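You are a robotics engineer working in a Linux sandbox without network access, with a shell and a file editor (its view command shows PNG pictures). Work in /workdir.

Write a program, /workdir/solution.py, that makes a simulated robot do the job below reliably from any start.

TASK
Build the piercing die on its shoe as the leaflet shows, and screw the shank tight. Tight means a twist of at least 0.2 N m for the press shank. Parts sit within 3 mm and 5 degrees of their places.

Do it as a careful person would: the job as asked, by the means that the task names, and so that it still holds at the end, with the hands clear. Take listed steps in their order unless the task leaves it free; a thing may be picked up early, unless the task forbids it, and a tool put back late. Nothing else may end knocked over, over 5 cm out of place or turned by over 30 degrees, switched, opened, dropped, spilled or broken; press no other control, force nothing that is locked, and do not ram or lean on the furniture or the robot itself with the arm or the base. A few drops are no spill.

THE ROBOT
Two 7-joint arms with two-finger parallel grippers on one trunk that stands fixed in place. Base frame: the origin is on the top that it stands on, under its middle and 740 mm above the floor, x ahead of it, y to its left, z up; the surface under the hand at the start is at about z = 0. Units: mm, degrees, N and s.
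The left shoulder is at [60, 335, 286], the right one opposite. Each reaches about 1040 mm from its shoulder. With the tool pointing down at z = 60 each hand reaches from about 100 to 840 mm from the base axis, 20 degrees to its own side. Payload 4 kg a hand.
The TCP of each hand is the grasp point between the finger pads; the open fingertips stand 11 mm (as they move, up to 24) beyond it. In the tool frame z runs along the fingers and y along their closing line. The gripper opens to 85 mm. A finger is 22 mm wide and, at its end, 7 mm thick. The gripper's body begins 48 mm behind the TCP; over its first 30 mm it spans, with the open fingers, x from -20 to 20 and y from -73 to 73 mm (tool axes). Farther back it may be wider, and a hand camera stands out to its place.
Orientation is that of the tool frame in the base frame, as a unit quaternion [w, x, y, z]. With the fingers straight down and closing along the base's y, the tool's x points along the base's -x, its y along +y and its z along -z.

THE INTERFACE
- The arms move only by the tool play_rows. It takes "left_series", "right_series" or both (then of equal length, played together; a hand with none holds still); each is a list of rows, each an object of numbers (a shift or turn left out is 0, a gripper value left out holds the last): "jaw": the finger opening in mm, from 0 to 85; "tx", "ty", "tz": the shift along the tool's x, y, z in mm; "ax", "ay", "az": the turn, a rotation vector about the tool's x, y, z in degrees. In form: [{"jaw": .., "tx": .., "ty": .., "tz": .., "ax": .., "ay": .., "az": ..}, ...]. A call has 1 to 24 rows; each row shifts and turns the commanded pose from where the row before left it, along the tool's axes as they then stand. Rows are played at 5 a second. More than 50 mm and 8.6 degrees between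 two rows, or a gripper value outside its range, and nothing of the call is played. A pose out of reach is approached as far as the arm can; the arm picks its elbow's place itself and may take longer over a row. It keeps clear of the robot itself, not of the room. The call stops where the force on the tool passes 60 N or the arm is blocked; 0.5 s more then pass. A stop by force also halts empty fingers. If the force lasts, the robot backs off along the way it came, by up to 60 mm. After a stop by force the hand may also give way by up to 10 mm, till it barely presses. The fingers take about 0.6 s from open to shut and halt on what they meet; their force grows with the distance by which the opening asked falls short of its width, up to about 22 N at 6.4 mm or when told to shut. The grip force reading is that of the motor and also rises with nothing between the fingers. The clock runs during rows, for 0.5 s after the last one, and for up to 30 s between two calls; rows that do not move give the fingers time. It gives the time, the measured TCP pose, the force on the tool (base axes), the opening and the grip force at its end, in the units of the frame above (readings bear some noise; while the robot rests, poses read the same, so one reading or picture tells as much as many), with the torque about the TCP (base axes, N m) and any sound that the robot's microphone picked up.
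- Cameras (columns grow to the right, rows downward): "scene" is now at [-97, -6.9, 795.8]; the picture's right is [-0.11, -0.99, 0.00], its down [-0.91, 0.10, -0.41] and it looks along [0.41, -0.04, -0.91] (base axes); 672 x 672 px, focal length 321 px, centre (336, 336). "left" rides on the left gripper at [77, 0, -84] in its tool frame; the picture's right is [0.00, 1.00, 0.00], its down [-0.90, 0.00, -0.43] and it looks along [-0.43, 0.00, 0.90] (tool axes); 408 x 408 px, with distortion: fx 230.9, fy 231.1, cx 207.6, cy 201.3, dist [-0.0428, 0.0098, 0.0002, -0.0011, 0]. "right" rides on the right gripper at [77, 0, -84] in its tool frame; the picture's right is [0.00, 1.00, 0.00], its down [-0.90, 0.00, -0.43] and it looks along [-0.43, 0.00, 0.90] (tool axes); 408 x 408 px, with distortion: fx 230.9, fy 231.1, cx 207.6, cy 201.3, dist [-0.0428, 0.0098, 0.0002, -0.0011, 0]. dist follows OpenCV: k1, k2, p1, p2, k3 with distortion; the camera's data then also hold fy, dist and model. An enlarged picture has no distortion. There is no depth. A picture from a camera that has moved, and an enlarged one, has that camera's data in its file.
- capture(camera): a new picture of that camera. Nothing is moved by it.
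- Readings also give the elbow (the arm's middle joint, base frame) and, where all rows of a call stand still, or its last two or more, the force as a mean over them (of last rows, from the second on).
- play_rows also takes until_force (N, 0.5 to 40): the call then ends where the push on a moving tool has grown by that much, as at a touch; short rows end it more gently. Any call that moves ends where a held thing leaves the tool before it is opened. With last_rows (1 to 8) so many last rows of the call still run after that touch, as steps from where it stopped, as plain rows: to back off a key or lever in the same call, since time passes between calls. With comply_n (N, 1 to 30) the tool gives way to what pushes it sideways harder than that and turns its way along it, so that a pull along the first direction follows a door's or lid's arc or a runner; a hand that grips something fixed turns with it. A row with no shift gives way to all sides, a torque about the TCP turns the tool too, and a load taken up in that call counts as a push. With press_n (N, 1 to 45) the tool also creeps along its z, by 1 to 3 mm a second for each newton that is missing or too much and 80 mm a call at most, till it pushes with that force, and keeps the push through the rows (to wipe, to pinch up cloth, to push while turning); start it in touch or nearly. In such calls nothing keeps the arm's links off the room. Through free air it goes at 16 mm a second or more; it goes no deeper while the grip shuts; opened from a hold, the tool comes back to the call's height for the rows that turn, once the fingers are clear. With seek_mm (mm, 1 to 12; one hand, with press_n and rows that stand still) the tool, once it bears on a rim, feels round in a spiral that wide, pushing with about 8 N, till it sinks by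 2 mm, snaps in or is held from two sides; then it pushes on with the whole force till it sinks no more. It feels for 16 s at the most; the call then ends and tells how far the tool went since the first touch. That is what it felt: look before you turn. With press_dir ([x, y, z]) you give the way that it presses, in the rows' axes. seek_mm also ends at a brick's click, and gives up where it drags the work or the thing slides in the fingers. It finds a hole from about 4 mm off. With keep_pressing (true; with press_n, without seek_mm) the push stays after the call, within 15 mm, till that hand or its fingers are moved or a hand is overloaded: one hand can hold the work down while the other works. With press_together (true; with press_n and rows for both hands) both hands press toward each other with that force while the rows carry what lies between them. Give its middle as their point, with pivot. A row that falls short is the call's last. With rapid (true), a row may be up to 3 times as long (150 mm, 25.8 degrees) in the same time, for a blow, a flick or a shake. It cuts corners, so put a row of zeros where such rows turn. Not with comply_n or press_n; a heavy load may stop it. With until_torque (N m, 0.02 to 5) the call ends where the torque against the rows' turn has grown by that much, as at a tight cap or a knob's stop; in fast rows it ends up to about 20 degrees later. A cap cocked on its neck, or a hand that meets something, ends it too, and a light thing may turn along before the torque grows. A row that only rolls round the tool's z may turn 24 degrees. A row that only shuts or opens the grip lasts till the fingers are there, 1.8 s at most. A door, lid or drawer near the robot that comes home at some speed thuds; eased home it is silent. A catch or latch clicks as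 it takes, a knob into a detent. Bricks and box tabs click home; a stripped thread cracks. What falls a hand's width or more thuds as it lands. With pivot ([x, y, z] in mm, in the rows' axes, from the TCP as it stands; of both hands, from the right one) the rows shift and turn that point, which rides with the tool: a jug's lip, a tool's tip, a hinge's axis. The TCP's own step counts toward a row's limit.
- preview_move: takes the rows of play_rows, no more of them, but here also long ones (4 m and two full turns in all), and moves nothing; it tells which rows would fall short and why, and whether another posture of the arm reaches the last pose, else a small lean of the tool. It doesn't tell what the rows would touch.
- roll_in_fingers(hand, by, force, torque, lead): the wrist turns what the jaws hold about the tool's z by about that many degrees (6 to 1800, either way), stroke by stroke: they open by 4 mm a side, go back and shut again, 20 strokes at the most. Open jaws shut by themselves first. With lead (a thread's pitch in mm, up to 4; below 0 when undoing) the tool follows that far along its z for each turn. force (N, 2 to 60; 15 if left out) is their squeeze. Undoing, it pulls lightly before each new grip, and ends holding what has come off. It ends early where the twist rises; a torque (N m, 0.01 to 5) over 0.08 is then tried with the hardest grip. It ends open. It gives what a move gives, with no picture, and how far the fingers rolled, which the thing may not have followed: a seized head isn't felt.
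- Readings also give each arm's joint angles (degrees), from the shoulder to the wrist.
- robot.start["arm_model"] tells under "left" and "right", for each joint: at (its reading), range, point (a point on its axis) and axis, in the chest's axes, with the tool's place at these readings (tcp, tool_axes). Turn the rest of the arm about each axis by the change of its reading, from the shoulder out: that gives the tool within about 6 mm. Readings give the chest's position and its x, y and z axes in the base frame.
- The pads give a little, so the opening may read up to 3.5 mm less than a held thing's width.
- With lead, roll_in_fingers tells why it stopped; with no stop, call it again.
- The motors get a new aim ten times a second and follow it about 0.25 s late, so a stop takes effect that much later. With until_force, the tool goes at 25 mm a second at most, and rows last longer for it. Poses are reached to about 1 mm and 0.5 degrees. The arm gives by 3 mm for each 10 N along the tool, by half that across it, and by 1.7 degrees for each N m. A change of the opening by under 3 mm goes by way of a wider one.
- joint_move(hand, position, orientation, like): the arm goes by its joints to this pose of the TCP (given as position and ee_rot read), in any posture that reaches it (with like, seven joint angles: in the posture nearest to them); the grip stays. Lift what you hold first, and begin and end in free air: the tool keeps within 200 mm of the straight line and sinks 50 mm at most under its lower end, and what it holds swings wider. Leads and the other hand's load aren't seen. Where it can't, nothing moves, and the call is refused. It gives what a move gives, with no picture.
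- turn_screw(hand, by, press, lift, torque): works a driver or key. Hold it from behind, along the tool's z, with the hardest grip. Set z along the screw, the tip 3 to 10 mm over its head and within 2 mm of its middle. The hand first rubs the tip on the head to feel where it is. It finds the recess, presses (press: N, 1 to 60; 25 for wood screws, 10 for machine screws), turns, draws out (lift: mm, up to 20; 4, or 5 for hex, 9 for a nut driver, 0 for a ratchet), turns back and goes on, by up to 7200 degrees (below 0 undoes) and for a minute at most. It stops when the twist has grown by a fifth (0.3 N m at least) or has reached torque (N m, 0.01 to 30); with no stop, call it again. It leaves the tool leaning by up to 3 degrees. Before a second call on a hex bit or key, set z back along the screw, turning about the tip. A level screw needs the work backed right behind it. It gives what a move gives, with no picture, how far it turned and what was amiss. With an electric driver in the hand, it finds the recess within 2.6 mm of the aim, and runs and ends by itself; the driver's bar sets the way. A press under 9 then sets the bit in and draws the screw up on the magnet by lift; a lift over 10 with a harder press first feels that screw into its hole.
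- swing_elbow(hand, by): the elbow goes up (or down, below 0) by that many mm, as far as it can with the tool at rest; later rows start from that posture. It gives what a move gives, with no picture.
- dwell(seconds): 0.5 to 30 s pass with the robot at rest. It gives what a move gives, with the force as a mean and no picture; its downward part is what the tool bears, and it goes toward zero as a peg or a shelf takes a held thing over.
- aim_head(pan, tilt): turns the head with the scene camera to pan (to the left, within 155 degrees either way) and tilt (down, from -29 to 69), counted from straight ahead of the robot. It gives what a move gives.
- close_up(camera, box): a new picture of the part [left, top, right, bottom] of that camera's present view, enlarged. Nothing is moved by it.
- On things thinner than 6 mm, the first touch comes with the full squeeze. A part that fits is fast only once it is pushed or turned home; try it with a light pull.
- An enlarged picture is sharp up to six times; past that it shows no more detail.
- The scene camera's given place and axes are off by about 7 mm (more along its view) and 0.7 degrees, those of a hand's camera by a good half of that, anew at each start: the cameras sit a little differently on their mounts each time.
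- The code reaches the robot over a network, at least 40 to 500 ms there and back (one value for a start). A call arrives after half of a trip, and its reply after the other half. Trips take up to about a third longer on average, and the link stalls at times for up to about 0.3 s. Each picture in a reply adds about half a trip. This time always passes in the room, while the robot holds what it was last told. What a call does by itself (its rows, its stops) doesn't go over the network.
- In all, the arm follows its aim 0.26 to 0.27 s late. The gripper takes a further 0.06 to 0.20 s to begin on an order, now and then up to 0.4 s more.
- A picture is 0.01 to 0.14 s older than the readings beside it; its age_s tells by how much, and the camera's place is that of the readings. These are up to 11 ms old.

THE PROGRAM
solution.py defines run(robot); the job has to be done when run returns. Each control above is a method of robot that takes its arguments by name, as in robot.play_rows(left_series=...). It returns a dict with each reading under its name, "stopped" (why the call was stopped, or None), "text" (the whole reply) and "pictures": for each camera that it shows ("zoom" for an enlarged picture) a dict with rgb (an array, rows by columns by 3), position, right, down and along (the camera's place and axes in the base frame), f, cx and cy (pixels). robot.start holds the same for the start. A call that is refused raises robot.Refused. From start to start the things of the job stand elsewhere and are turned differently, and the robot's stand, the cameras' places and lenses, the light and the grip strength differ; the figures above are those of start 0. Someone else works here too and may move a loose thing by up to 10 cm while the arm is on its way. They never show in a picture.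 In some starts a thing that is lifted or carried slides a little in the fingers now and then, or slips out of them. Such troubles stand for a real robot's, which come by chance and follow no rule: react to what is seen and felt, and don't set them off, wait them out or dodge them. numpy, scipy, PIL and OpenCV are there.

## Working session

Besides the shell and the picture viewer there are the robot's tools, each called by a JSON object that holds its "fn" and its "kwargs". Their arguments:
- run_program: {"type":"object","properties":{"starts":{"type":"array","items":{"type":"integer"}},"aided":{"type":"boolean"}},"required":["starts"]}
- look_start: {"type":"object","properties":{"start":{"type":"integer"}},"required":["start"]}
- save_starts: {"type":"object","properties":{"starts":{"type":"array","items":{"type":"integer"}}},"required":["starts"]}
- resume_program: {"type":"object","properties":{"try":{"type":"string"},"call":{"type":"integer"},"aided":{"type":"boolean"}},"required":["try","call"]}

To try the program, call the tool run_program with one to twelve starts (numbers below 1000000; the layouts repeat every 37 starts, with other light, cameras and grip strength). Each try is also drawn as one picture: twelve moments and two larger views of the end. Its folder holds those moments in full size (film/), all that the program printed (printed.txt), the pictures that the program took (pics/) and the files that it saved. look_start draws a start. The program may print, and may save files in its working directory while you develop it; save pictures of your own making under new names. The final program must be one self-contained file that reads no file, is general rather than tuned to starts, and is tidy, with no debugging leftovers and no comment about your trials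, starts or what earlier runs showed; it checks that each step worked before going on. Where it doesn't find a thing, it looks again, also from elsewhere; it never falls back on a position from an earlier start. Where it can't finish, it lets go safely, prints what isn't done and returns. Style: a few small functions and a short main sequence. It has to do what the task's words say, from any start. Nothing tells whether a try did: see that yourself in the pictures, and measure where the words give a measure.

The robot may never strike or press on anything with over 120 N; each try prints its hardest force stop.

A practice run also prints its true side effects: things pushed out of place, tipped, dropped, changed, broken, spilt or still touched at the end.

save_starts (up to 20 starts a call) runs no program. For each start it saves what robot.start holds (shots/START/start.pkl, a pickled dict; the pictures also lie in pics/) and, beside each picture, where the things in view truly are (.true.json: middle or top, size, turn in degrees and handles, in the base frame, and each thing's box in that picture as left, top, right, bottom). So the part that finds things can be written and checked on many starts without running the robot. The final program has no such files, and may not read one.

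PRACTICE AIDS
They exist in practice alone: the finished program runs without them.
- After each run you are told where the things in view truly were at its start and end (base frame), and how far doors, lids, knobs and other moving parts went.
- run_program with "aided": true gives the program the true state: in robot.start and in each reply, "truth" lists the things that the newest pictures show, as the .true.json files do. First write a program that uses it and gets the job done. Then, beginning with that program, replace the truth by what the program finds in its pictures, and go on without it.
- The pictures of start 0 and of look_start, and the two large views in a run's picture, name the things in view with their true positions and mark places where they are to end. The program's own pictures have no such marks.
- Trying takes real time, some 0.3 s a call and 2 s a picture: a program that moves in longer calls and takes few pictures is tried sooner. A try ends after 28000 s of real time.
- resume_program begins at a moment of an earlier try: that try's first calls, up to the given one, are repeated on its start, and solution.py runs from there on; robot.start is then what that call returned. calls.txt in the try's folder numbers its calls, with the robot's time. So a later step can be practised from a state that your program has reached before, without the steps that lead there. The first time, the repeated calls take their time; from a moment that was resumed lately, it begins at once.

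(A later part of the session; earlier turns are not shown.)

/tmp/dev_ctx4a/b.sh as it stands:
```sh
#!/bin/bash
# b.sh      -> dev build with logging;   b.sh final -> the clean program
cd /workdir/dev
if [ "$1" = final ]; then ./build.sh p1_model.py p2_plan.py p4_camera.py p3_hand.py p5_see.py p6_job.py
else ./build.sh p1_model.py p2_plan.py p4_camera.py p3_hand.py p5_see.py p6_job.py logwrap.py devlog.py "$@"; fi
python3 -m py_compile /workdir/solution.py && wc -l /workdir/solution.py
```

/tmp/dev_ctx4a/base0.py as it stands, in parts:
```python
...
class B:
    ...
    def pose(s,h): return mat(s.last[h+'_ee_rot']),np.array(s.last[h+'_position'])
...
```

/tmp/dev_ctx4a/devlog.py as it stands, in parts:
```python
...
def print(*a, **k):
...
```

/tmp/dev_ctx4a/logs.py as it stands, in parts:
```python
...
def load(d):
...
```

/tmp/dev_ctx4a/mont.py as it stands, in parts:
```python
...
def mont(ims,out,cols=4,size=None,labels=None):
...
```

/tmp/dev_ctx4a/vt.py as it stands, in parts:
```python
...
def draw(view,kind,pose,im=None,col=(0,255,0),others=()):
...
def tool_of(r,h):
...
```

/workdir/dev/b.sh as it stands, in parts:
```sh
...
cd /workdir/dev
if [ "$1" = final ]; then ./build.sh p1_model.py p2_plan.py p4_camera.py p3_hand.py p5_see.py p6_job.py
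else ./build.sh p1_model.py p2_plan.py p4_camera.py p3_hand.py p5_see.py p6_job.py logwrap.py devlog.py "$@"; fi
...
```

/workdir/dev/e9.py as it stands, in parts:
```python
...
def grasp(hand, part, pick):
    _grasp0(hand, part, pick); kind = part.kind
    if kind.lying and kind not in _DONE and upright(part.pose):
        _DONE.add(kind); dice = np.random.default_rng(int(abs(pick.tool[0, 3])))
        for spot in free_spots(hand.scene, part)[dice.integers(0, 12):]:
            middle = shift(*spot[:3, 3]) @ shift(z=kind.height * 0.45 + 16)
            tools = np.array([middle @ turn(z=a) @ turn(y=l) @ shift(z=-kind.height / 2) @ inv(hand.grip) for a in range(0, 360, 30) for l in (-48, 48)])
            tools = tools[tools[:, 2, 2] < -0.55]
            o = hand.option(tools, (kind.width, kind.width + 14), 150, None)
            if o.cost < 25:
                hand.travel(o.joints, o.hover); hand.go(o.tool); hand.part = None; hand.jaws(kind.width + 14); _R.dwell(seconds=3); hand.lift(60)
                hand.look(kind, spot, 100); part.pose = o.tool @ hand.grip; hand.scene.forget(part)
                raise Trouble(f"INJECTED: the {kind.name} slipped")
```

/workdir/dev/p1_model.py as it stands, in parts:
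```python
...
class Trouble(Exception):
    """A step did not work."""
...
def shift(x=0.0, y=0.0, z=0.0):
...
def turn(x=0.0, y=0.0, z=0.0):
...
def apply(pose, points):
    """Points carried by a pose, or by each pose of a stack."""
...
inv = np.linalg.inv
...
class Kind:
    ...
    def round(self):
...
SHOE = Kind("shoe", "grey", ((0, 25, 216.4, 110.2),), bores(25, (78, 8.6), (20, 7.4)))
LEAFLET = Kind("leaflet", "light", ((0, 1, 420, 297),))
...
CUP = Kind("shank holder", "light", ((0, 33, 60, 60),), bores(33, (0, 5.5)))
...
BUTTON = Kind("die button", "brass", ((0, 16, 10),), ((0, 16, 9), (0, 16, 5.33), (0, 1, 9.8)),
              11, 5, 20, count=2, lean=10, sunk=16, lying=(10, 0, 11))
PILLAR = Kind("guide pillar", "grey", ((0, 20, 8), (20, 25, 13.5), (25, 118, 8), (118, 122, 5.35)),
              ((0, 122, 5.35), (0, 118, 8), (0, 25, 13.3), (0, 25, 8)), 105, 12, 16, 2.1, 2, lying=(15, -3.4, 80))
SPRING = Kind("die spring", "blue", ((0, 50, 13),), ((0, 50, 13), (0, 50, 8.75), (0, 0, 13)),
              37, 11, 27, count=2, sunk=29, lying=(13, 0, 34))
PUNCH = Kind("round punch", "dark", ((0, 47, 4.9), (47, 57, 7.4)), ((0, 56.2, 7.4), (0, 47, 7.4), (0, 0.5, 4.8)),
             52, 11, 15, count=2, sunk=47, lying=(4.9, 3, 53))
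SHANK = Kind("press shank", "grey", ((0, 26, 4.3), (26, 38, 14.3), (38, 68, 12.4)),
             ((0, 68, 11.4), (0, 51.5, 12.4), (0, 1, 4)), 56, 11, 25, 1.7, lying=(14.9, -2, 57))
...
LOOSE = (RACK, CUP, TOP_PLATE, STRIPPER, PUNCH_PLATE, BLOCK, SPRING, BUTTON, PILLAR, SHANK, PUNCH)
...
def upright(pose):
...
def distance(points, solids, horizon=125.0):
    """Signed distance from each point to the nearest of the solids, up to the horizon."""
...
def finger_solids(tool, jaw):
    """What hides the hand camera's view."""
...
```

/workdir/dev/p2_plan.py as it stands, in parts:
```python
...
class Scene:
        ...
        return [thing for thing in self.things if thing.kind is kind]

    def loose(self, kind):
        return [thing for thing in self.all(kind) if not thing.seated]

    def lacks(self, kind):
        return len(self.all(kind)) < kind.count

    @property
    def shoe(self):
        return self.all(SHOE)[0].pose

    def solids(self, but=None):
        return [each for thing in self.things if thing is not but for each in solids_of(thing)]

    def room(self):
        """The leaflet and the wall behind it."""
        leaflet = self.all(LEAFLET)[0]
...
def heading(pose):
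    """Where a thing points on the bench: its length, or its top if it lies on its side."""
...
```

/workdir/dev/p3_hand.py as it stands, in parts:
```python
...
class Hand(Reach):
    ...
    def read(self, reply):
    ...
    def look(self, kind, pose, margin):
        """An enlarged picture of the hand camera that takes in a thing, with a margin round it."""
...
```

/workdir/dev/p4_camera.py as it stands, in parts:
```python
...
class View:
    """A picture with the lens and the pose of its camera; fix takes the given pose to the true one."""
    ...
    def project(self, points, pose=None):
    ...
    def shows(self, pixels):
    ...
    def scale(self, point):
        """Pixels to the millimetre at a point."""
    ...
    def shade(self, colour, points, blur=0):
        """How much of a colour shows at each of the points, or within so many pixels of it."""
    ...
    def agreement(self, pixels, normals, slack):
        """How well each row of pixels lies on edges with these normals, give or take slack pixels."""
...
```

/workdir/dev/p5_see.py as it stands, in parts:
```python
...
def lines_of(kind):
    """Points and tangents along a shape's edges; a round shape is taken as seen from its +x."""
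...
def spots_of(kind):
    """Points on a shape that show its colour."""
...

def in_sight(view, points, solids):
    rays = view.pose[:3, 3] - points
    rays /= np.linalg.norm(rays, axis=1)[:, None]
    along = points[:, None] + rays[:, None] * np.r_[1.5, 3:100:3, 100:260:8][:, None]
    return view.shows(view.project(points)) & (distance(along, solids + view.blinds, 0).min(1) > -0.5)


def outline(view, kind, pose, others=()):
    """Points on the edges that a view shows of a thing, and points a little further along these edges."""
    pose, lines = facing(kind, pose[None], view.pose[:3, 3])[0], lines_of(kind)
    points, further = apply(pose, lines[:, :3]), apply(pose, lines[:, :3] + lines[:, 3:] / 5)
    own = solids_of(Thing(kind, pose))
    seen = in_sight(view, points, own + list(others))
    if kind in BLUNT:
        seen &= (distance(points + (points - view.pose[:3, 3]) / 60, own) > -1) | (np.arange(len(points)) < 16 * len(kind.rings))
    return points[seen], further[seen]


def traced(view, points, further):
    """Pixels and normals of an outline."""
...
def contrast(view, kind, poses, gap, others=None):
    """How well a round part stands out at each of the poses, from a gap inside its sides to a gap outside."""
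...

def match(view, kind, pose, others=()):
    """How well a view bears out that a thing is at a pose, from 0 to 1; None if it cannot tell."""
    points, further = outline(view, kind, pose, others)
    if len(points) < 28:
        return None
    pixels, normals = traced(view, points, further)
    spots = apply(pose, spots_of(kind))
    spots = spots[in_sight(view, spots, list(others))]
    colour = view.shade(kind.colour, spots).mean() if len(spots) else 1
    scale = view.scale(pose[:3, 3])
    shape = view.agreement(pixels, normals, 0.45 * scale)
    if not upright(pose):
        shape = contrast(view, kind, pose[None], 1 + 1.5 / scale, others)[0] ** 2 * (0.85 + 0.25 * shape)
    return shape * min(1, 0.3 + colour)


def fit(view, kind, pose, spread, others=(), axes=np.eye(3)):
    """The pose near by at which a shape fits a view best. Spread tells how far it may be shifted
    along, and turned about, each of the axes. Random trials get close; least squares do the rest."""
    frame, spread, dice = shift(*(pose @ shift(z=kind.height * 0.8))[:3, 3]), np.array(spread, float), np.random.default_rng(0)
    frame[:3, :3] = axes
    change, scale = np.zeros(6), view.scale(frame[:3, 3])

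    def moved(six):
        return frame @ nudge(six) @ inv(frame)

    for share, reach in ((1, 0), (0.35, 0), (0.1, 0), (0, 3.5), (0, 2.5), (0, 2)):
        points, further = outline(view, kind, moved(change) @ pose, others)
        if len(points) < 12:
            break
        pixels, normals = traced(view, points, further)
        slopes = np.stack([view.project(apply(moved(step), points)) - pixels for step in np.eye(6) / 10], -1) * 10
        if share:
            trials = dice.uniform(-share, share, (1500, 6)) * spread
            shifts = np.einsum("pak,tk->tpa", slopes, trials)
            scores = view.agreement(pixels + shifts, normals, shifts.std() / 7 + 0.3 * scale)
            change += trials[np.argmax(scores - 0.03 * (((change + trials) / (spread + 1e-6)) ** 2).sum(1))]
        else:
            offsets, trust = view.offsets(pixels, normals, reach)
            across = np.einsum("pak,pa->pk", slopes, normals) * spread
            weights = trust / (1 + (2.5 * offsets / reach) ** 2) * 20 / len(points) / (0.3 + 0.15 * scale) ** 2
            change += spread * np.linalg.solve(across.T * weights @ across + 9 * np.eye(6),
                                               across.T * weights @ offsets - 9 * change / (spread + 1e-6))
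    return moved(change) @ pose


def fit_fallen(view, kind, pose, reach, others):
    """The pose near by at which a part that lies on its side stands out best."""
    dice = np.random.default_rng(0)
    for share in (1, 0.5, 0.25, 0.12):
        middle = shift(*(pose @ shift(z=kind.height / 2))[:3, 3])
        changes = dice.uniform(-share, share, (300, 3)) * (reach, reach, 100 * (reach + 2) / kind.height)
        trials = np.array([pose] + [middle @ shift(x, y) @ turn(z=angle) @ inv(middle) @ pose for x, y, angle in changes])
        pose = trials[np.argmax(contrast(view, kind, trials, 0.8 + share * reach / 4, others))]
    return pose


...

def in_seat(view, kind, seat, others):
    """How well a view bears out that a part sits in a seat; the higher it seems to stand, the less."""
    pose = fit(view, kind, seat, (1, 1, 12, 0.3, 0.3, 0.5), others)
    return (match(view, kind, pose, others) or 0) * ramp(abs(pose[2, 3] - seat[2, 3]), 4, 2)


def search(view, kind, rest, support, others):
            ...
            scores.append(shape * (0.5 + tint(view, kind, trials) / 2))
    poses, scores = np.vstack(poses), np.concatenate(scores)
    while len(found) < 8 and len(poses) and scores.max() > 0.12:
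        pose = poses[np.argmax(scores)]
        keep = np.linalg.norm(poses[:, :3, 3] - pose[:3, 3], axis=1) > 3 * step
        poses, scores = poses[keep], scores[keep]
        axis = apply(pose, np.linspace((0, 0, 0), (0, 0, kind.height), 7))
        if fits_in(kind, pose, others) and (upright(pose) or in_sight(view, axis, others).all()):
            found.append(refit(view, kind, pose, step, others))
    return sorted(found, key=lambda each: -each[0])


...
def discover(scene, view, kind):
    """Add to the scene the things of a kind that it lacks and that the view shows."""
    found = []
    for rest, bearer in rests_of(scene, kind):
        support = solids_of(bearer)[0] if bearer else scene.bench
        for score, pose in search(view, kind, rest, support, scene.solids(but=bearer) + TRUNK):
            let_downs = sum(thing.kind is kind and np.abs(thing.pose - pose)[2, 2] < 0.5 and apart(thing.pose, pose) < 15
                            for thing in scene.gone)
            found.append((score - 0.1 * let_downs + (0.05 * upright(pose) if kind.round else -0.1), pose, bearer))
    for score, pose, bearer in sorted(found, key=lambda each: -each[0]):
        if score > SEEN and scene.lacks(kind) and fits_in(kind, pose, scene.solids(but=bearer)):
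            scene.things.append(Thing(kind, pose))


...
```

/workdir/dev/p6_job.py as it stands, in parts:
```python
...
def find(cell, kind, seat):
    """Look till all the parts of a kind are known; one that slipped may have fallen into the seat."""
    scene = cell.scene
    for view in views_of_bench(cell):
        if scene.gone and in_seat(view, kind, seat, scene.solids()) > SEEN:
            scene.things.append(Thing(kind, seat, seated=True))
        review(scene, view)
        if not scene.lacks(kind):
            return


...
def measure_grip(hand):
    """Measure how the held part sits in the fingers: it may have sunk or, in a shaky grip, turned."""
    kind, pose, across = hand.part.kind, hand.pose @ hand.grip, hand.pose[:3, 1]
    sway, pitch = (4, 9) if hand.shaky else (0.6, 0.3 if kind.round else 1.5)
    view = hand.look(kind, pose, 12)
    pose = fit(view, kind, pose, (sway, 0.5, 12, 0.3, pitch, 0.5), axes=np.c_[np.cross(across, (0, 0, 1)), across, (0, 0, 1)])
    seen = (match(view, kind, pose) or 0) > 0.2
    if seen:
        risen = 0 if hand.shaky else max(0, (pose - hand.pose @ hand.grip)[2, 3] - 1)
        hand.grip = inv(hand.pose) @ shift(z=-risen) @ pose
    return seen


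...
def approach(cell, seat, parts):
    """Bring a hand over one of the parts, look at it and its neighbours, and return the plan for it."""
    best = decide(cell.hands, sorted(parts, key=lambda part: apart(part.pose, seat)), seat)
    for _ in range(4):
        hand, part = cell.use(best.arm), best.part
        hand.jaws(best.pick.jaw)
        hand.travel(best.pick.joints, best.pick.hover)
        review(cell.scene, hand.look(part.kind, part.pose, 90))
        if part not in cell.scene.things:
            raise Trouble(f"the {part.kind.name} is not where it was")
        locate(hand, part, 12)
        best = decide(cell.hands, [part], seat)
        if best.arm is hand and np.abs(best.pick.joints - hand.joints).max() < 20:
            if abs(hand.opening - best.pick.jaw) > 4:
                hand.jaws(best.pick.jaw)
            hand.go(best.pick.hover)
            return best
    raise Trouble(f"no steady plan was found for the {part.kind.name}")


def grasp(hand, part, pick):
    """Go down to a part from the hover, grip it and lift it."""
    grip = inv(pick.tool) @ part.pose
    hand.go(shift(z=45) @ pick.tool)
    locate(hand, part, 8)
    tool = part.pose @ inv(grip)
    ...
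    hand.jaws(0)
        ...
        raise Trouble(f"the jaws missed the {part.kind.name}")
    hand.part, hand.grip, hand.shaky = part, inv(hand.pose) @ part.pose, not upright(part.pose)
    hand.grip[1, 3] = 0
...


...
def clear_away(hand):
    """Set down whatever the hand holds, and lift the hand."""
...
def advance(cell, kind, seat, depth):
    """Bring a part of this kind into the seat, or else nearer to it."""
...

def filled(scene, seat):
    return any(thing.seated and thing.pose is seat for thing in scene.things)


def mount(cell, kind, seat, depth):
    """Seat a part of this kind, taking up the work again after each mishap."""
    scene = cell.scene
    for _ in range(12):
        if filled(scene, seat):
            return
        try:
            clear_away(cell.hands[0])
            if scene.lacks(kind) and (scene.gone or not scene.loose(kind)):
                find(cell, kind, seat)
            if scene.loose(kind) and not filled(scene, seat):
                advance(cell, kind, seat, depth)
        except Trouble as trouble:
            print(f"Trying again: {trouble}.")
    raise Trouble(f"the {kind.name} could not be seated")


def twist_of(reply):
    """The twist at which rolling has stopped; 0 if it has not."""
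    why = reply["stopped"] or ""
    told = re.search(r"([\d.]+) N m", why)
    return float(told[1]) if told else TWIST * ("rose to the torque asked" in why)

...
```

```bash
cd /workdir; export OMP_NUM_THREADS=1; cat > /tmp/l3.py <<'E'
exec(open('/workdir/dev/vt.py').read())
K={k.name:k for k in LOOSE+(SHOE,LEAFLET)}; ims=[]; keep=[]
for s,cs in ((56,[(300,PUNCH,shift(598.4,242.9))]),(50,[(273,SHANK,shift(775.9,28.5)),(415,SHANK,shift(777.3,237.3)),(468,CUP,shift(850.7,175.6)),(529,SHANK,shift(822,375.3)),(715,PILLAR,shift(245.2,-21.2)@turn(z=-20)@PILLAR.on_its_side)]),(48,[(342,SPRING,shift(273.8,-23.1)@turn(z=-78)@SPRING.on_its_side),(707,SHANK,shift(479.5,100.5,25)),(881,SHANK,shift(231.3,-209.7))])):
    L=[e for e in load(f'018_start{s}') if e[2]]
    fx={e[3]['hand']:e[3]['fix'] for e in L if e[3] and 'hand' in e[3]}
    for n,k,p in cs:
        e=L[n-1]; h=e[1]['camera']; last=[a for a in L[:n] if 'left_position' in a[2]][-1][2]
        v=View(pic(e[2]),fx[h],finger_solids(tool_of(last,h),last[h+'_opening'])); keep.append((v,k.name,p))
        ray=p[:3,3]-v.pose[:3,3]; print(s,n,k.name,'scale %.2f'%v.scale(p[:3,3]),'dist %.0f'%np.linalg.norm(ray),'dip %.0f'%np.degrees(np.arcsin(-ray[2]/np.linalg.norm(ray))),len(outline(v,k,p)[0]),len(lines_of(k)),match(v,k,p))
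        ims.append(draw(v,k,p))
    del L
mont(ims,3,'/tmp/m.png',408)
E
python3 /tmp/l3.py
```

```text
56 300 round punch scale 0.43 dist 560 dip 23 110 134 0.39000928699489623
50 273 press shank scale 0.37 dist 615 dip 18 116 144 0.042342479597751684
50 415 press shank scale 1.09 dist 345 dip 73 33 144 0.5926991271354387
50 468 shank holder scale 0.54 dist 623 dip 27 42 128 0.075626998352284
50 529 press shank scale 1.17 dist 329 dip 76 72 144 0.27607287105917055
50 715 guide pillar scale 0.70 dist 496 dip 38 128 176 0.69661105382616
48 342 die spring scale 0.89 dist 391 dip 45 32 128 0.0
48 707 press shank scale 1.05 dist 288 dip 81 79 144 0.4922762792883026
48 881 press shank scale 0.80 dist 384 dip 55 28 144 0.5905040220595689
```

View /tmp/m.png

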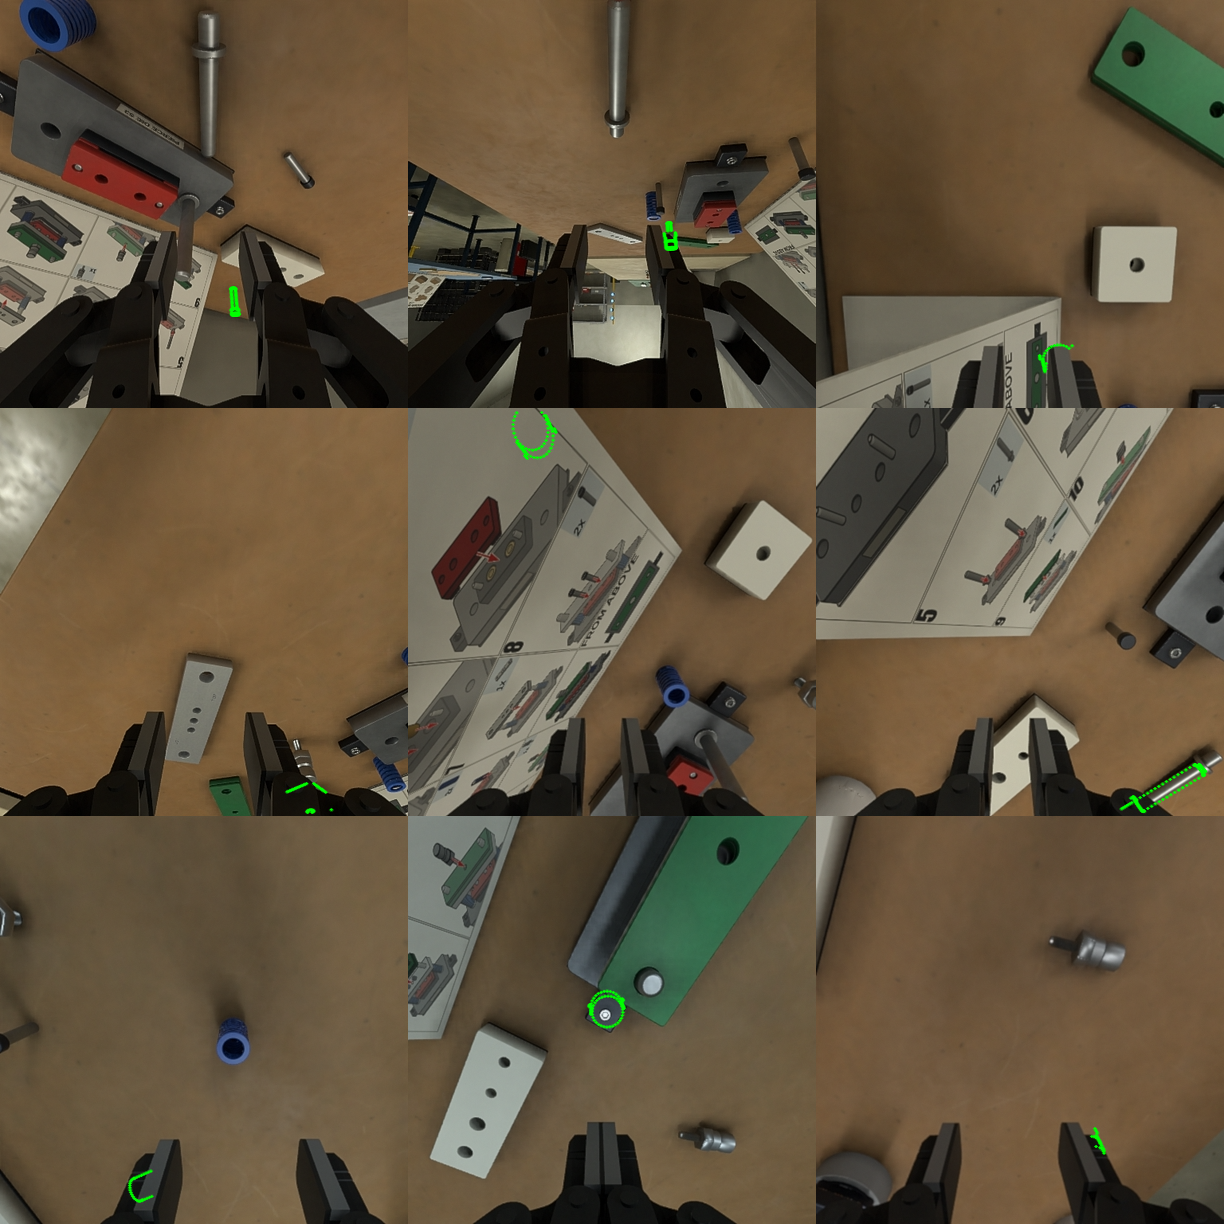

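```bash
cd /workdir/dev; export OMP_NUM_THREADS=1; python3 - <<'E'
s=open('p5_see.py').read()
a=s.index("def in_sight"); b=s.index("def outline")
s=s[:a]+'''def in_sight(view, points, solids):
    """Which points show; the way to the camera is tried near its two ends, where things and fingers are."""
    rays = view.pose[:3, 3] - points
    lengths = np.linalg.norm(rays, axis=1)[:, None]
    near = np.tile(np.r_[1.5, 3:100:3, 100:300:8], (len(points), 1))
    steps = np.c_[near, (lengths - np.arange(40, 150, 5)).clip(1.5)] / lengths
    along = points[:, None] + rays[:, None] * steps[..., None]
    return view.shows(view.project(points)) & (distance(along, solids + view.blinds, 0).min(1) > -0.5)


'''+s[b:]
a=s.index("def match"); b=s.index("def fit(")
s=s[:a]+'''def match(view, kind, pose, others=()):
    """How well a view bears out that a thing is at a pose, from 0 to 1; None if it cannot tell."""
    (points, further), scale = outline(view, kind, pose, others), view.scale(pose[:3, 3])
    if len(points) < 28 or scale < 0.6:
        return None
    spots = apply(pose, spots_of(kind))
    spots = spots[in_sight(view, spots, list(others))]
    colour = view.shade(kind.colour, spots).mean() if len(spots) else 1
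    shape = view.agreement(*traced(view, points, further), 0.45 * scale)
    if not upright(pose):
        shape = max(shape, 0.62 * (shape + contrast(view, kind, pose[None], 1 + 1.5 / scale, others)[0]))
    return shape * min(1, 0.3 + colour)


'''+s[b:]
a=s.index("def fit_fallen"); b=s.index("def in_seat")
s=s[:a]+'''def centred(view, kind, pose, others):
    """The pose, moved only sideways, at which a part that lies on its side stands out best."""
    dice = np.random.default_rng(0)
    for reach in (6, 3, 1.5):
        middle = shift(*(pose @ shift(z=kind.height / 2))[:3, 3]) @ turn(z=heading(pose))
        changes = dice.uniform(-reach, reach, (150, 2)) * (1, 100 / kind.height)
        trials = np.array([pose] + [middle @ shift(y=y) @ turn(z=angle) @ inv(middle) @ pose for y, angle in changes])
        pose = trials[np.argmax(contrast(view, kind, trials, 0.8 + reach / 4, others))]
    return pose


def refit(view, kind, pose, reach, others):
    """The match and the pose of a thing that rests on a level face, if it is known to about that many mm."""
    twist = 0 if kind.round and upright(pose) else min(15, 4 + reach / 2)
    poses = [fit(view, kind, pose, (reach, reach, 0, 0, 0, twist), others)]
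    if not upright(pose):
        poses.append(centred(view, kind, poses[0], others))
        poses.append(fit(view, kind, poses[1], (4, 4, 0, 0, 0, 3), others))
    return max(((match(view, kind, pose, others) or 0, pose) for pose in poses), key=lambda each: each[0])


'''+s[b:]
s=s.replace("score - 0.1 * let_downs + (0.05 * upright(pose) if kind.round else -0.1)","score - min(0.15, 0.08 * let_downs) + (0.03 * upright(pose) if kind.round else -0.1)")
s=s.replace("found.append(refit(view, kind, pose, step, others))","found.append(refit(view, kind, pose, step if upright(pose) else 8, others))")
open('p5_see.py','w').write(s)
s=open('p6_job.py').read()
a=s.index("def mount"); b=s.index("def twist_of")
s=s[:a]+'''def mount(cell, kind, seat, depth):
    """Seat a part of this kind, taking up the work again after each mishap."""
    scene = cell.scene
    for _ in range(14):
        try:
            clear_away(cell.hands[0])
            if scene.lacks(kind) and (scene.gone or not scene.loose(kind)):
                find(cell, kind, seat)
            if scene.loose(kind) and not scene.fills(seat):
                advance(cell, kind, seat, depth)
        except Trouble as trouble:
            print(f"Trying again: {trouble}.")
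            continue
        if scene.fills(seat):
            return
        if not scene.loose(kind):
            raise Trouble(f"the {kind.name} is nowhere to be seen")
    raise Trouble(f"the {kind.name} could not be seated")


'''+s[b:]
a=s.index("def filled"); b=s.index("def mount")
s=s[:a]+s[b:]
s=s.replace("if scene.gone and in_seat(","if scene.gone and not scene.fills(seat) and in_seat(")
s=s.replace("hand.part, hand.grip, hand.shaky = part, inv(hand.pose) @ part.pose, not upright(part.pose)","hand.part, hand.grip, hand.shaky = part, inv(hand.pose) @ part.pose, False")
open('p6_job.py','w').write(s)
s=open('p2_plan.py').read()
s=s.replace("""    @property
    def shoe(self):""","""    def fills(self, seat):
        return any(thing.seated and thing.pose is seat for thing in self.things)

    @property
    def shoe(self):""")
open('p2_plan.py','w').write(s)
s=open('p3_hand.py').read()
s=s.replace("""        for _ in range(4):
            stops = self.route""","""        for _ in range(8):
            stops = self.route""")
open('p3_hand.py','w').write(s)
E
cat > /tmp/l2.py <<'E'
exec(open('/workdir/dev/vt.py').read())
K={k.name:k for k in LOOSE+(SHOE,LEAFLET)}; R={}; dice=np.random.default_rng(1)
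for s,n,P,t,tr in pickle.load(open('/tmp/lying.pkl','rb')):
    k=K[t['part']]; v=View(pic({'pictures':P}),t['fix'],finger_solids(t['tool'],t['jaw'])); c=np.array(tr['centre'],float)
    at=t['at']; mid=lambda p:(p@shift(z=k.height/2))[:3,3]
    if np.linalg.norm(mid(at)-c)>20: continue
    if t['tag']=='held':
        ac=t['tool'][:3,1]; o=[]
        for sp in((0.6,.5,12,.3,.3,.5),(2,.5,5,.3,2,.5)):
            p=fit(v,k,shift(*(c-mid(at))*[1,1,0])@at,sp,axes=np.c_[np.cross(ac,(0,0,1)),ac,(0,0,1)]); o+=[mid(p)-c,round(match(v,k,p) or -1,2)]
        print('held',s,n,k.name,mid(at)-c,*o); continue
    reach={'hover':12,'low':8,'last':4}[t['tag']]
    true=shift(*(c-mid(at))*[1,1,0])@at; ax=at[:3,2]; ac=np.cross(ax,[0,0,1]); graze=abs((c-v.pose[:3,3])@ax)/np.linalg.norm(c-v.pose[:3,3])
    if match(v,k,true) is None: continue
    p0=shift(*dice.uniform(-1,1,2)*reach*.45)@shift(*c)@turn(z=dice.uniform(-1,1)*reach/3)@shift(*-c)@true
    m,p=refit(v,k,p0,reach,[]); m2=refit(v,k,shift(*40*ac)@p0,reach,[])[0]
    R.setdefault((k.name,bool(graze>.6)),[]).append([(mid(p)-c)@ax,(mid(p)-c)@ac,(heading(p)-heading(at)+90)%180-90,m,m2])
for key,r in sorted(R.items()):
    a=np.abs(r); print(key,len(r),'along',np.percentile(a[:,0],[50,100]),'across',np.percentile(a[:,1],[50,100]),'ang',np.percentile(a[:,2],[50,100]),'m',(100*np.nanpercentile(a[:,3],[0,20,50])).round(),'off %.2f'%a[:,4].max())
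E
time python3 /tmp/l2.py; python3 /tmp/l3.py; time python3 /tmp/d13.py 37 41 43 45 49
```

```text
held 39 324 guide pillar [-3.  -1.4  0.7] [ 0.4 -0.2  1. ] 0.76 [ 0.7 -0.1  1.5] 0.75
held 39 427 die spring [-2.  -1.6  0.1] [-0.1 -0.1 -5.7] 0.42 [-0.3  0.7  0.9] 0.43
held 39 555 round punch [-0.1 -0.3  0.2] [ 0.  -0.1 -1. ] 0.75 [ 0.7 -0.2  0.3] 0.77
held 39 683 press shank [0.  0.1 0.4] [-0.4  0.1  2.8] 0.68 [-0.6  0.2  2.4] 0.67
held 48 256 guide pillar [-4.   2.   0.4] [-0.  0.  1.] 0.78 [-0.   0.   0.9] 0.78
held 48 416 die spring [0.1 0.6 0.5] [ 0.2 -0.   0.2] 0.8 [ 0.2 -0.   0.2] 0.8
held 48 545 round punch [ 0.4 -0.1  0.5] [ 0.1 -0.2  0.1] 0.96 [ 0.3 -0.3  0.8] 0.97
held 56 318 guide pillar [1.5 1.7 0.1] [ 0.1 -0.4  0.7] 0.97 [ 0.2 -0.2  0.3] 1.0
held 56 323 guide pillar [ 0.2 -0.1 -0.1] [ 0.1 -0.2 -0.5] 1.04 [ 0.1 -0.3 -0.4] 1.05
held 56 348 guide pillar [-0.1 -3.2  0. ] [ 0.3  0.1 -0.1] 0.69 [ 0.3  0.1 -0.2] 0.68
held 56 447 die spring [-0.6 -2.1  0.7] [0.3 0.  0.4] 0.95 [0.3 0.1 0.5] 0.95
held 56 452 die spring [-1.3 -0.2 -1.4] [-0.1 -0.  -0.9] 0.9 [-0.1 -0.3 -1.2] 0.89
('die spring', False) 14 along [0.4 0.9] across [0.4 0.7] ang [1.5 3.3] m [85. 90. 93.] off 0.07
('die spring', True) 40 along [0.5 2.2] across [0.2 0.6] ang [0.5 1.1] m [ 31.  55. 106.] off 0.06
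('guide pillar', False) 29 along [0.2 4.4] across [0.3 1. ] ang [0.2 0.5] m [42. 68. 74.] off 0.33
('guide pillar', True) 6 along [0.4 0.8] across [0.3 0.4] ang [0.1 0.3] m [33. 35. 36.] off 0.08
('press shank', False) 10 along [0.9 1.5] across [0.2 0.4] ang [0.4 0.9] m [57. 60. 65.] off 0.09
('round punch', False) 8 along [0.4 0.7] across [0.6 1. ] ang [0.4 0.7] m [76. 85. 96.] off 0.48
56 300 round punch scale 0.43 dist 560 dip 23 110 134 None
50 273 press shank scale 0.37 dist 615 dip 18 49 144 None
50 415 press shank scale 1.09 dist 345 dip 73 24 144 None
50 468 shank holder scale 0.54 dist 623 dip 27 0 128 None
50 529 press shank scale 1.17 dist 329 dip 76 72 144 0.27607287105917055
50 715 guide pillar scale 0.70 dist 496 dip 38 18 176 None
48 342 die spring scale 0.89 dist 391 dip 45 2 128 None
48 707 press shank scale 1.05 dist 288 dip 81 79 144 0.4922762792883026
48 881 press shank scale 0.80 dist 384 dip 55 24 144 None
37 round punch | NONE bad 0.00 9s | NONE bad 0.56 3s | NONE bad 0.49 2s
37 die spring | NONE bad 0.00 1s | 0.94 [ 0.5 -1.9] h-128 flip 0.94 bad 0.76 2s | 1.03 [-0.4 -1. ] h51 flip 1.01 bad 0.67 2s
37 round punch | NONE bad 0.00 8s | 0.75 [-0.8 -0.6] h35 flip 0.55 bad 0.32 3s | 0.86 [-0.3 -0.7] h35 flip 0.00 bad 0.53 2s
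41 die spring | NONE bad 0.00 1s | 0.94 [ 0.1 -0.8] h80 flip 0.94 bad 0.60 2s | 1.01 [ 0.1 -0.7] h79 flip 0.97 bad 0.65 2s
43 round punch | NONE bad 0.00 9s | 0.71 [-0.  -1.1] h-41 flip 0.47 bad 0.33 2s | 0.79 [ 0.3 -1.3] h-41 flip 0.34 bad 0.15 2s
43 press shank | NONE bad 0.00 5s | 0.71 [-1.  -0.5] h22 flip 0.00 bad 0.40 2s | 0.78 [-0.8 -0.2] h22 flip 0.00 bad 0.26 2s
45 guide pillar | NONE bad 0.00 31s | 0.75 [-0.3 -0.5] h62 flip 0.68 bad 0.38 6s | 0.83 [ 0.4 -0.6] h62 flip 0.66 bad 0.39 3s
45 die spring | NONE bad 0.00 1s | 1.00 [ 0.5 -0.7] h-2 flip 0.99 bad 0.66 1s | 0.92 [ 0.5 -0.7] h-3 flip 0.91 bad 0.59 1s
45 guide pillar | NONE bad 0.00 27s | 0.84 [ 0.6 -0.2] h167 flip 0.40 bad 0.35 4s | 0.85 [ 0.6 -0.1] h167 flip 0.47 bad 0.39 3s
45 die button | NONE bad 0.00 0s | 0.83 [ 0.2 -0.9] h-1 flip 0.66 bad 0.00 1s | 0.90 [ 0.3 -0.9] h-0 flip 0.74 bad 0.00 2s
45 round punch | NONE bad 0.00 12s | 0.83 [ 0.3 -1.3] h-114 flip 0.63 bad 0.46 2s | 0.93 [-0.6 -1.1] h-114 flip 0.32 bad 0.51 2s
49 die button | NONE bad 0.00 0s | 0.81 [-0.2 -0.8] h74 flip 0.73 bad 0.14 1s | 1.00 [-0.2 -0.6] h76 flip 0.91 bad 0.14 2s
49 round punch | NONE bad 0.00 10s | 0.83 [-0.1  0.1] h-90 flip 0.00 bad 0.42 3s | 0.90 [-0.1 -0.3] h-90 flip 0.00 bad 0.46 2s
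real	1m4.675s
user	0m59.089s
sys	0m3.038s

real	2m56.175s
user	2m46.819s
sys	0m8.635s
```

```bash
cd /workdir/dev; export OMP_NUM_THREADS=1; python3 - <<'E'
s=open('p5_see.py').read()
a=s.index("def in_sight"); b=s.index("def outline")
s=s[:a]+'''def in_sight(view, points, solids):
    """Which points are hidden neither by the solids round them nor by the fingers before the camera."""
    rays = view.pose[:3, 3] - points
    lengths = np.linalg.norm(rays, axis=1)[:, None]
    seen = view.shows(view.project(points))
    for steps, screens in ((np.r_[1.5, 3:100:3, 100:300:8], solids), ((lengths - np.arange(30, 160, 3)).clip(1.5), view.blinds)):
        seen &= distance(points[:, None] + rays[:, None] * (steps / lengths)[..., None], screens, 0).min(1) > -0.5
    return seen


'''+s[b:]
a=s.index("def match"); b=s.index("def fit(")
s=s[:a]+'''def match(view, kind, pose, others=()):
    """How well a view bears out that a thing is at a pose, from 0 to about 1; None if it cannot tell."""
    (points, further), scale = outline(view, kind, pose, others), view.scale(pose[:3, 3])
    if len(points) < 28 or scale < 0.6:
        return None
    shape = view.agreement(*traced(view, points, further), 0.45 * scale)
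    if not upright(pose):
        return max(shape, 0.62 * (shape + contrast(view, kind, pose[None], 1 + 1.5 / scale, others)[0]))
    spots = apply(pose, spots_of(kind))
    spots = spots[in_sight(view, spots, list(others))]
    return shape * min(1, 0.3 + view.shade(kind.colour, spots).mean()) if len(spots) else shape


'''+s[b:]
open('p5_see.py','w').write(s)
E
python3 /tmp/l2.py | grep -v held; time python3 /tmp/d13.py 37 41 43 45 49
```

```text
('die spring', False) 14 along [0.4 0.9] across [0.4 0.7] ang [1.5 3.3] m [89. 91. 94.] off 0.23
('die spring', True) 40 along [0.5 2.2] across [0.2 0.6] ang [0.5 1.1] m [ 83. 104. 112.] off 0.22
('guide pillar', False) 29 along [0.2 0.9] across [0.3 1. ] ang [0.2 0.5] m [61. 68. 74.] off 0.54
('guide pillar', True) 6 along [0.4 0.8] across [0.3 0.4] ang [0.1 0.3] m [63. 64. 64.] off 0.09
('press shank', False) 10 along [0.9 1.5] across [0.2 0.4] ang [0.4 0.9] m [57. 60. 65.] off 0.17
('round punch', False) 8 along [0.4 0.7] across [0.6 1. ] ang [0.4 0.7] m [76. 85. 96.] off 0.48
37 round punch | NONE bad 0.42 3s | NONE bad 0.56 2s | NONE bad 0.49 2s
37 die spring | 1.01 [-0.7 -0.6] h-128 flip 0.99 bad 0.65 2s | 0.94 [ 0.5 -1.9] h-128 flip 0.94 bad 0.76 2s | 1.03 [-0.4 -1. ] h51 flip 1.01 bad 0.67 2s
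37 round punch | 0.84 [-0.7 -0.6] h35 flip 0.58 bad 0.42 3s | 0.75 [-0.8 -0.6] h35 flip 0.61 bad 0.36 2s | 0.86 [-0.3 -0.7] h35 flip 0.00 bad 0.53 2s
41 die spring | 0.92 [ 0.1 -1.3] h-101 flip 0.90 bad 0.53 3s | 0.94 [ 0.1 -0.8] h80 flip 0.94 bad 0.60 2s | 1.01 [ 0.1 -0.7] h79 flip 0.97 bad 0.65 2s
43 round punch | 0.86 [-0.9 -1.1] h-41 flip 0.57 bad 0.36 4s | 0.71 [-0.  -1.1] h-41 flip 0.58 bad 0.33 2s | 0.79 [ 0.3 -1.3] h-41 flip 0.44 bad 0.16 2s
43 press shank | 0.69 [-1.1 -1.1] h22 flip 0.00 bad 0.39 5s | 0.71 [-1.  -0.5] h22 flip 0.00 bad 0.40 3s | 0.78 [-0.8 -0.2] h22 flip 0.00 bad 0.26 2s
45 guide pillar | 0.71 [-0.  -2.9] h62 flip 0.51 bad 0.45 15s | 0.75 [-0.3 -0.5] h62 flip 0.68 bad 0.38 6s | 0.83 [ 0.4 -0.6] h62 flip 0.66 bad 0.39 3s
45 die spring | 1.12 [ 0.2 -2. ] h-3 flip 1.04 bad 0.74 2s | 1.00 [ 0.5 -0.7] h-2 flip 0.99 bad 0.66 1s | 0.92 [ 0.5 -0.7] h-3 flip 0.91 bad 0.59 2s
45 guide pillar | 0.78 [ 0.2 -0.4] h167 flip 0.55 bad 0.45 14s | 0.84 [ 0.6 -0.2] h167 flip 0.40 bad 0.35 4s | 0.85 [ 0.6 -0.1] h167 flip 0.47 bad 0.39 4s
45 die button | 0.90 [-0.5  0.2] h-1 flip 0.81 bad 0.00 1s | 0.83 [ 0.2 -0.9] h-1 flip 0.66 bad 0.00 1s | 0.90 [ 0.3 -0.9] h-0 flip 0.74 bad 0.00 1s
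45 round punch | 0.82 [-1.8 -0.7] h-114 flip 0.48 bad 0.46 4s | 0.83 [ 0.3 -1.3] h-114 flip 0.69 bad 0.46 3s | 0.93 [-0.6 -1.1] h-114 flip 0.49 bad 0.51 2s
49 die button | 0.80 [0.1 0.3] h-107 flip 0.76 bad 0.00 2s | 0.81 [-0.2 -0.8] h74 flip 0.73 bad 0.40 2s | 1.00 [-0.2 -0.6] h76 flip 0.91 bad 0.48 2s
49 round punch | 0.75 [ 1.2 -0.5] h-89 flip 0.00 bad 0.38 3s | 0.83 [-0.1  0.1] h-90 flip 0.00 bad 0.42 3s | 0.90 [-0.1 -0.3] h-90 flip 0.00 bad 0.46 2s
real	2m7.468s
user	2m5.511s
sys	0m1.384s
```

```bash
cd /workdir/dev; export OMP_NUM_THREADS=1; python3 - <<'E'
s=open('p6_job.py').read()
s=s.replace("""    view = hand.look(kind, pose, 12)
    pose = fit(view, kind, pose, (sway, 0.5, 12, 0.3, pitch, 0.5), axes=np.c_[np.cross(across, (0, 0, 1)), across, (0, 0, 1)])
""","""    view, axes = hand.look(kind, pose, 12), np.c_[np.cross(across, (0, 0, 1)), across, (0, 0, 1)]
    pose = fit(view, kind, pose, (sway, 0.5, 12 if upright(pose) else 4, 0.3, pitch, 0.5), axes=axes)
""")
open('p6_job.py','w').write(s)
s=open('e9.py').read()
s=s.replace("for l in (-48, 48)]","for l in ((-62, 62) if kind is BUTTON else (-48, 48))]").replace("< -0.55","< -0.42").replace("kind.height * 0.45 + 16","kind.height * 0.45 + (30 if kind is BUTTON else 16)")
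open('e9.py','w').write(s)
E
./b.sh e9.py; cd /workdir; python3 dev/names.py | grep -v _R
```

```text
1592 /workdir/solution.py
unused {'_tm'}
unused members set()
```

{"fn": "run_program", "kwargs": {"starts": [47,48,50,56], "aided": true}}

```text
start 47: the program ran to its end; ended at 1778 s after 928 calls; force stops 0; side effects: none; picture: runs/019_start47/film.png
truly, at the start (base frame, mm): guide pillar middle [196.0, 152.0, 74.0], turned -7.0 degrees; die button middle [424.0, -135.0, 8.0], turned -62.0 degrees; die spring middle [445.0, 142.0, 25.0], turned -147.0 degrees; round punch middle [470.0, -77.0, 29.0], turned -42.0 degrees; guide pillar middle [241.0, 147.0, 74.0], turned -7.0 degrees; die button middle [556.0, -87.0, 8.0], turned 133.0 degrees; die spring middle [496.0, -125.0, 25.0], turned 146.0 degrees; round punch middle [618.0, -80.0, 29.0], turned 116.0 degrees; die block middle [211.0, -78.0, 8.0], turned -24.0 degrees; stripper bridge middle [379.0, -55.0, 7.0], turned -173.0 degrees; punch plate middle [766.0, -128.0, 8.0], turned 157.0 degrees; top plate middle [985.0, 37.0, 8.0], turned 9.0 degrees; press shank middle [662.0, 163.0, 34.0], turned -144.0 degrees; leaflet middle [590.0, 324.0, 133.0], turned 0.0 degrees; pillar holder middle [256.0, 145.0, 17.0], turned -7.0 degrees
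truly, at the end (base frame, mm): guide pillar middle [668.0, 90.0, 66.0], turned -82.0 degrees; die button middle [610.0, 90.0, 33.0], turned 53.0 degrees; die spring middle [511.0, 90.0, 55.0], turned 60.0 degrees; round punch middle [610.0, 90.0, 78.0], turned -34.0 degrees; guide pillar middle [512.0, 90.0, 66.0], turned 115.0 degrees; die button middle [570.0, 90.0, 33.0], turned -100.0 degrees; die spring middle [668.0, 90.0, 55.0], turned -168.0 degrees; round punch middle [570.0, 90.0, 78.0], turned -79.0 degrees; die block middle [590.0, 90.0, 33.0], turned 0.0 degrees; stripper bridge middle [590.0, 90.0, 48.0], turned 180.0 degrees; punch plate middle [590.0, 90.0, 88.0], turned -180.0 degrees; top plate middle [590.0, 90.0, 104.0], turned 0.0 degrees; press shank middle [590.0, 90.0, 120.0], turned 151.0 degrees; leaflet middle [590.0, 324.0, 133.0], turned 0.0 degrees; shank holder middle [850.0, 175.0, 17.0], turned 0.0 degrees; pillar holder middle [256.0, 145.0, 17.0], turned -7.0 degrees
The die is built and its shank is tight.

start 48: the program ran to its end; ended at 1295 s after 672 calls; force stops 0; side effects: none; picture: runs/019_start48/film.png
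truly, at the start (base frame, mm): guide pillar middle [243.0, 154.0, 74.0], turned 1.0 degrees; die button middle [306.0, -141.0, 8.0], turned -107.0 degrees; die spring middle [416.0, -175.0, 25.0], turned -31.0 degrees; round punch middle [432.0, 138.0, 29.0], turned -143.0 degrees; guide pillar middle [288.0, 155.0, 74.0], turned 1.0 degrees; die button middle [636.0, -65.0, 8.0], turned -100.0 degrees; die spring middle [816.0, 55.0, 25.0], turned 167.0 degrees; round punch middle [469.0, -1.0, 29.0], turned -177.0 degrees; die block middle [345.0, -22.0, 8.0], turned -131.0 degrees; stripper bridge middle [134.0, 83.0, 7.0], turned -80.0 degrees; punch plate middle [778.0, -115.0, 8.0], turned -40.0 degrees; top plate middle [981.0, 124.0, 8.0], turned -73.0 degrees; press shank middle [550.0, -34.0, 34.0], turned 138.0 degrees; leaflet middle [561.0, 325.0, 133.0], turned 0.0 degrees; pillar holder middle [303.0, 155.0, 17.0], turned 1.0 degrees
truly, at the end (base frame, mm): guide pillar middle [512.0, 90.0, 66.0], turned -43.0 degrees; die spring middle [668.0, 91.0, 55.0], turned 29.0 degrees; round punch middle [610.0, 90.0, 78.0], turned -172.0 degrees; guide pillar middle [668.0, 90.0, 66.0], turned -31.0 degrees; die button middle [610.0, 90.0, 33.0], turned 143.0 degrees; die spring middle [511.0, 90.0, 55.0], turned 152.0 degrees; round punch middle [570.0, 90.0, 78.0], turned 167.0 degrees; die block middle [590.0, 90.0, 33.0], turned 180.0 degrees; stripper bridge middle [590.0, 90.0, 48.0], turned -180.0 degrees; punch plate middle [590.0, 90.0, 88.0], turned 0.0 degrees; top plate middle [590.0, 90.0, 104.0], turned -180.0 degrees; press shank middle [590.0, 90.0, 120.0], turned -59.0 degrees; leaflet middle [561.0, 325.0, 133.0], turned 0.0 degrees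; shank holder middle [850.0, 175.0, 17.0], turned 0.0 degrees; pillar holder middle [303.0, 155.0, 17.0], turned 1.0 degrees
The die is built and its shank is tight.

start 50: the program ran to its end; ended at 1347 s after 770 calls; force stops 0; side effects: none; picture: runs/019_start50/film.png
truly, at the start (base frame, mm): guide pillar middle [188.0, 183.0, 74.0], turned -11.0 degrees; die button middle [482.0, -43.0, 8.0], turned 142.0 degrees; die spring middle [703.0, 165.0, 25.0], turned 56.0 degrees; round punch middle [450.0, 161.0, 29.0], turned 55.0 degrees; guide pillar middle [232.0, 174.0, 74.0], turned -11.0 degrees; die button middle [445.0, 56.0, 8.0], turned -9.0 degrees; die spring middle [588.0, -15.0, 25.0], turned -70.0 degrees; round punch middle [545.0, -5.0, 29.0], turned 89.0 degrees; die block middle [595.0, -101.0, 8.0], turned 92.0 degrees; stripper bridge middle [303.0, -15.0, 7.0], turned -134.0 degrees; punch plate middle [841.0, -122.0, 8.0], turned 33.0 degrees; top plate middle [970.0, 114.0, 8.0], turned -119.0 degrees; press shank middle [775.0, 29.0, 34.0], turned -170.0 degrees; leaflet middle [609.0, 327.0, 133.0], turned 0.0 degrees; pillar holder middle [247.0, 171.0, 17.0], turned -11.0 degrees
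truly, at the end (base frame, mm): guide pillar middle [512.0, 90.0, 66.0], turned -57.0 degrees; die button middle [611.0, 90.0, 33.0], turned -109.0 degrees; die spring middle [512.0, 91.0, 55.0], turned 59.0 degrees; round punch middle [610.0, 90.0, 78.0], turned 28.0 degrees; guide pillar middle [668.0, 89.0, 66.0], turned -81.0 degrees; die button middle [570.0, 90.0, 33.0], turned -162.0 degrees; die spring middle [669.0, 89.0, 55.0], turned -56.0 degrees; round punch middle [570.0, 90.0, 78.0], turned 48.0 degrees; die block middle [590.0, 90.0, 33.0], turned 180.0 degrees; stripper bridge middle [590.0, 90.0, 48.0], turned -180.0 degrees; punch plate middle [590.0, 90.0, 88.0], turned -1.0 degrees; top plate middle [590.0, 90.0, 104.0], turned 179.0 degrees; press shank middle [590.0, 90.0, 120.0], turned -42.0 degrees; leaflet middle [609.0, 327.0, 133.0], turned 0.0 degrees; shank holder middle [850.0, 175.0, 17.0], turned 0.0 degrees; pillar holder middle [247.0, 171.0, 17.0], turned -11.0 degrees
The die is built and its shank is tight.

start 56: the program ran to its end; ended at 1319 s after 716 calls; force stops 0; side effects: none; picture: runs/019_start56/film.png
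truly, at the start (base frame, mm): guide pillar middle [432.0, 252.0, 74.0], turned -88.0 degrees; die button middle [254.0, -242.0, 8.0], turned 107.0 degrees; die spring middle [181.0, -173.0, 25.0], turned 14.0 degrees; round punch middle [276.0, 28.0, 29.0], turned 75.0 degrees; guide pillar middle [433.0, 207.0, 74.0], turned -88.0 degrees; die button middle [586.0, 192.0, 8.0], turned 50.0 degrees; die spring middle [295.0, -176.0, 25.0], turned -97.0 degrees; round punch middle [599.0, 243.0, 29.0], turned -66.0 degrees; die block middle [128.0, 42.0, 8.0], turned -172.0 degrees; stripper bridge middle [340.0, 140.0, 7.0], turned -110.0 degrees; punch plate middle [213.0, -391.0, 8.0], turned 85.0 degrees; top plate middle [323.0, -396.0, 8.0], turned -94.0 degrees; press shank middle [416.0, -411.0, 34.0], turned -115.0 degrees; shank holder middle [475.0, -350.0, 17.0], turned -90.0 degrees; pillar holder middle [434.0, 192.0, 17.0], turned -88.0 degrees; leaflet middle [597.0, -90.0, 133.0], turned -88.0 degrees
truly, at the end (base frame, mm): guide pillar middle [390.0, -12.0, 66.0], turned -89.0 degrees; die spring middle [390.0, -11.0, 55.0], turned 54.0 degrees; round punch middle [390.0, -70.0, 78.0], turned 69.0 degrees; guide pillar middle [390.0, -168.0, 66.0], turned 109.0 degrees; die button middle [390.0, -70.0, 33.0], turned 99.0 degrees; die spring middle [389.0, -169.0, 55.0], turned 165.0 degrees; round punch middle [390.0, -110.0, 78.0], turned -63.0 degrees; die block middle [390.0, -90.0, 33.0], turned 90.0 degrees; stripper bridge middle [390.0, -90.0, 48.0], turned -90.0 degrees; punch plate middle [390.0, -90.0, 88.0], turned -90.0 degrees; top plate middle [390.0, -90.0, 104.0], turned -90.0 degrees; press shank middle [390.0, -90.0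, 120.0], turned -103.0 degrees; leaflet middle [597.0, -90.0, 133.0], turned -88.0 degrees; shank holder middle [475.0, -350.0, 17.0], turned -90.0 degrees; pillar holder middle [434.0, 192.0, 17.0], turned -88.0 degrees
The die is built and its shank is tight.
```

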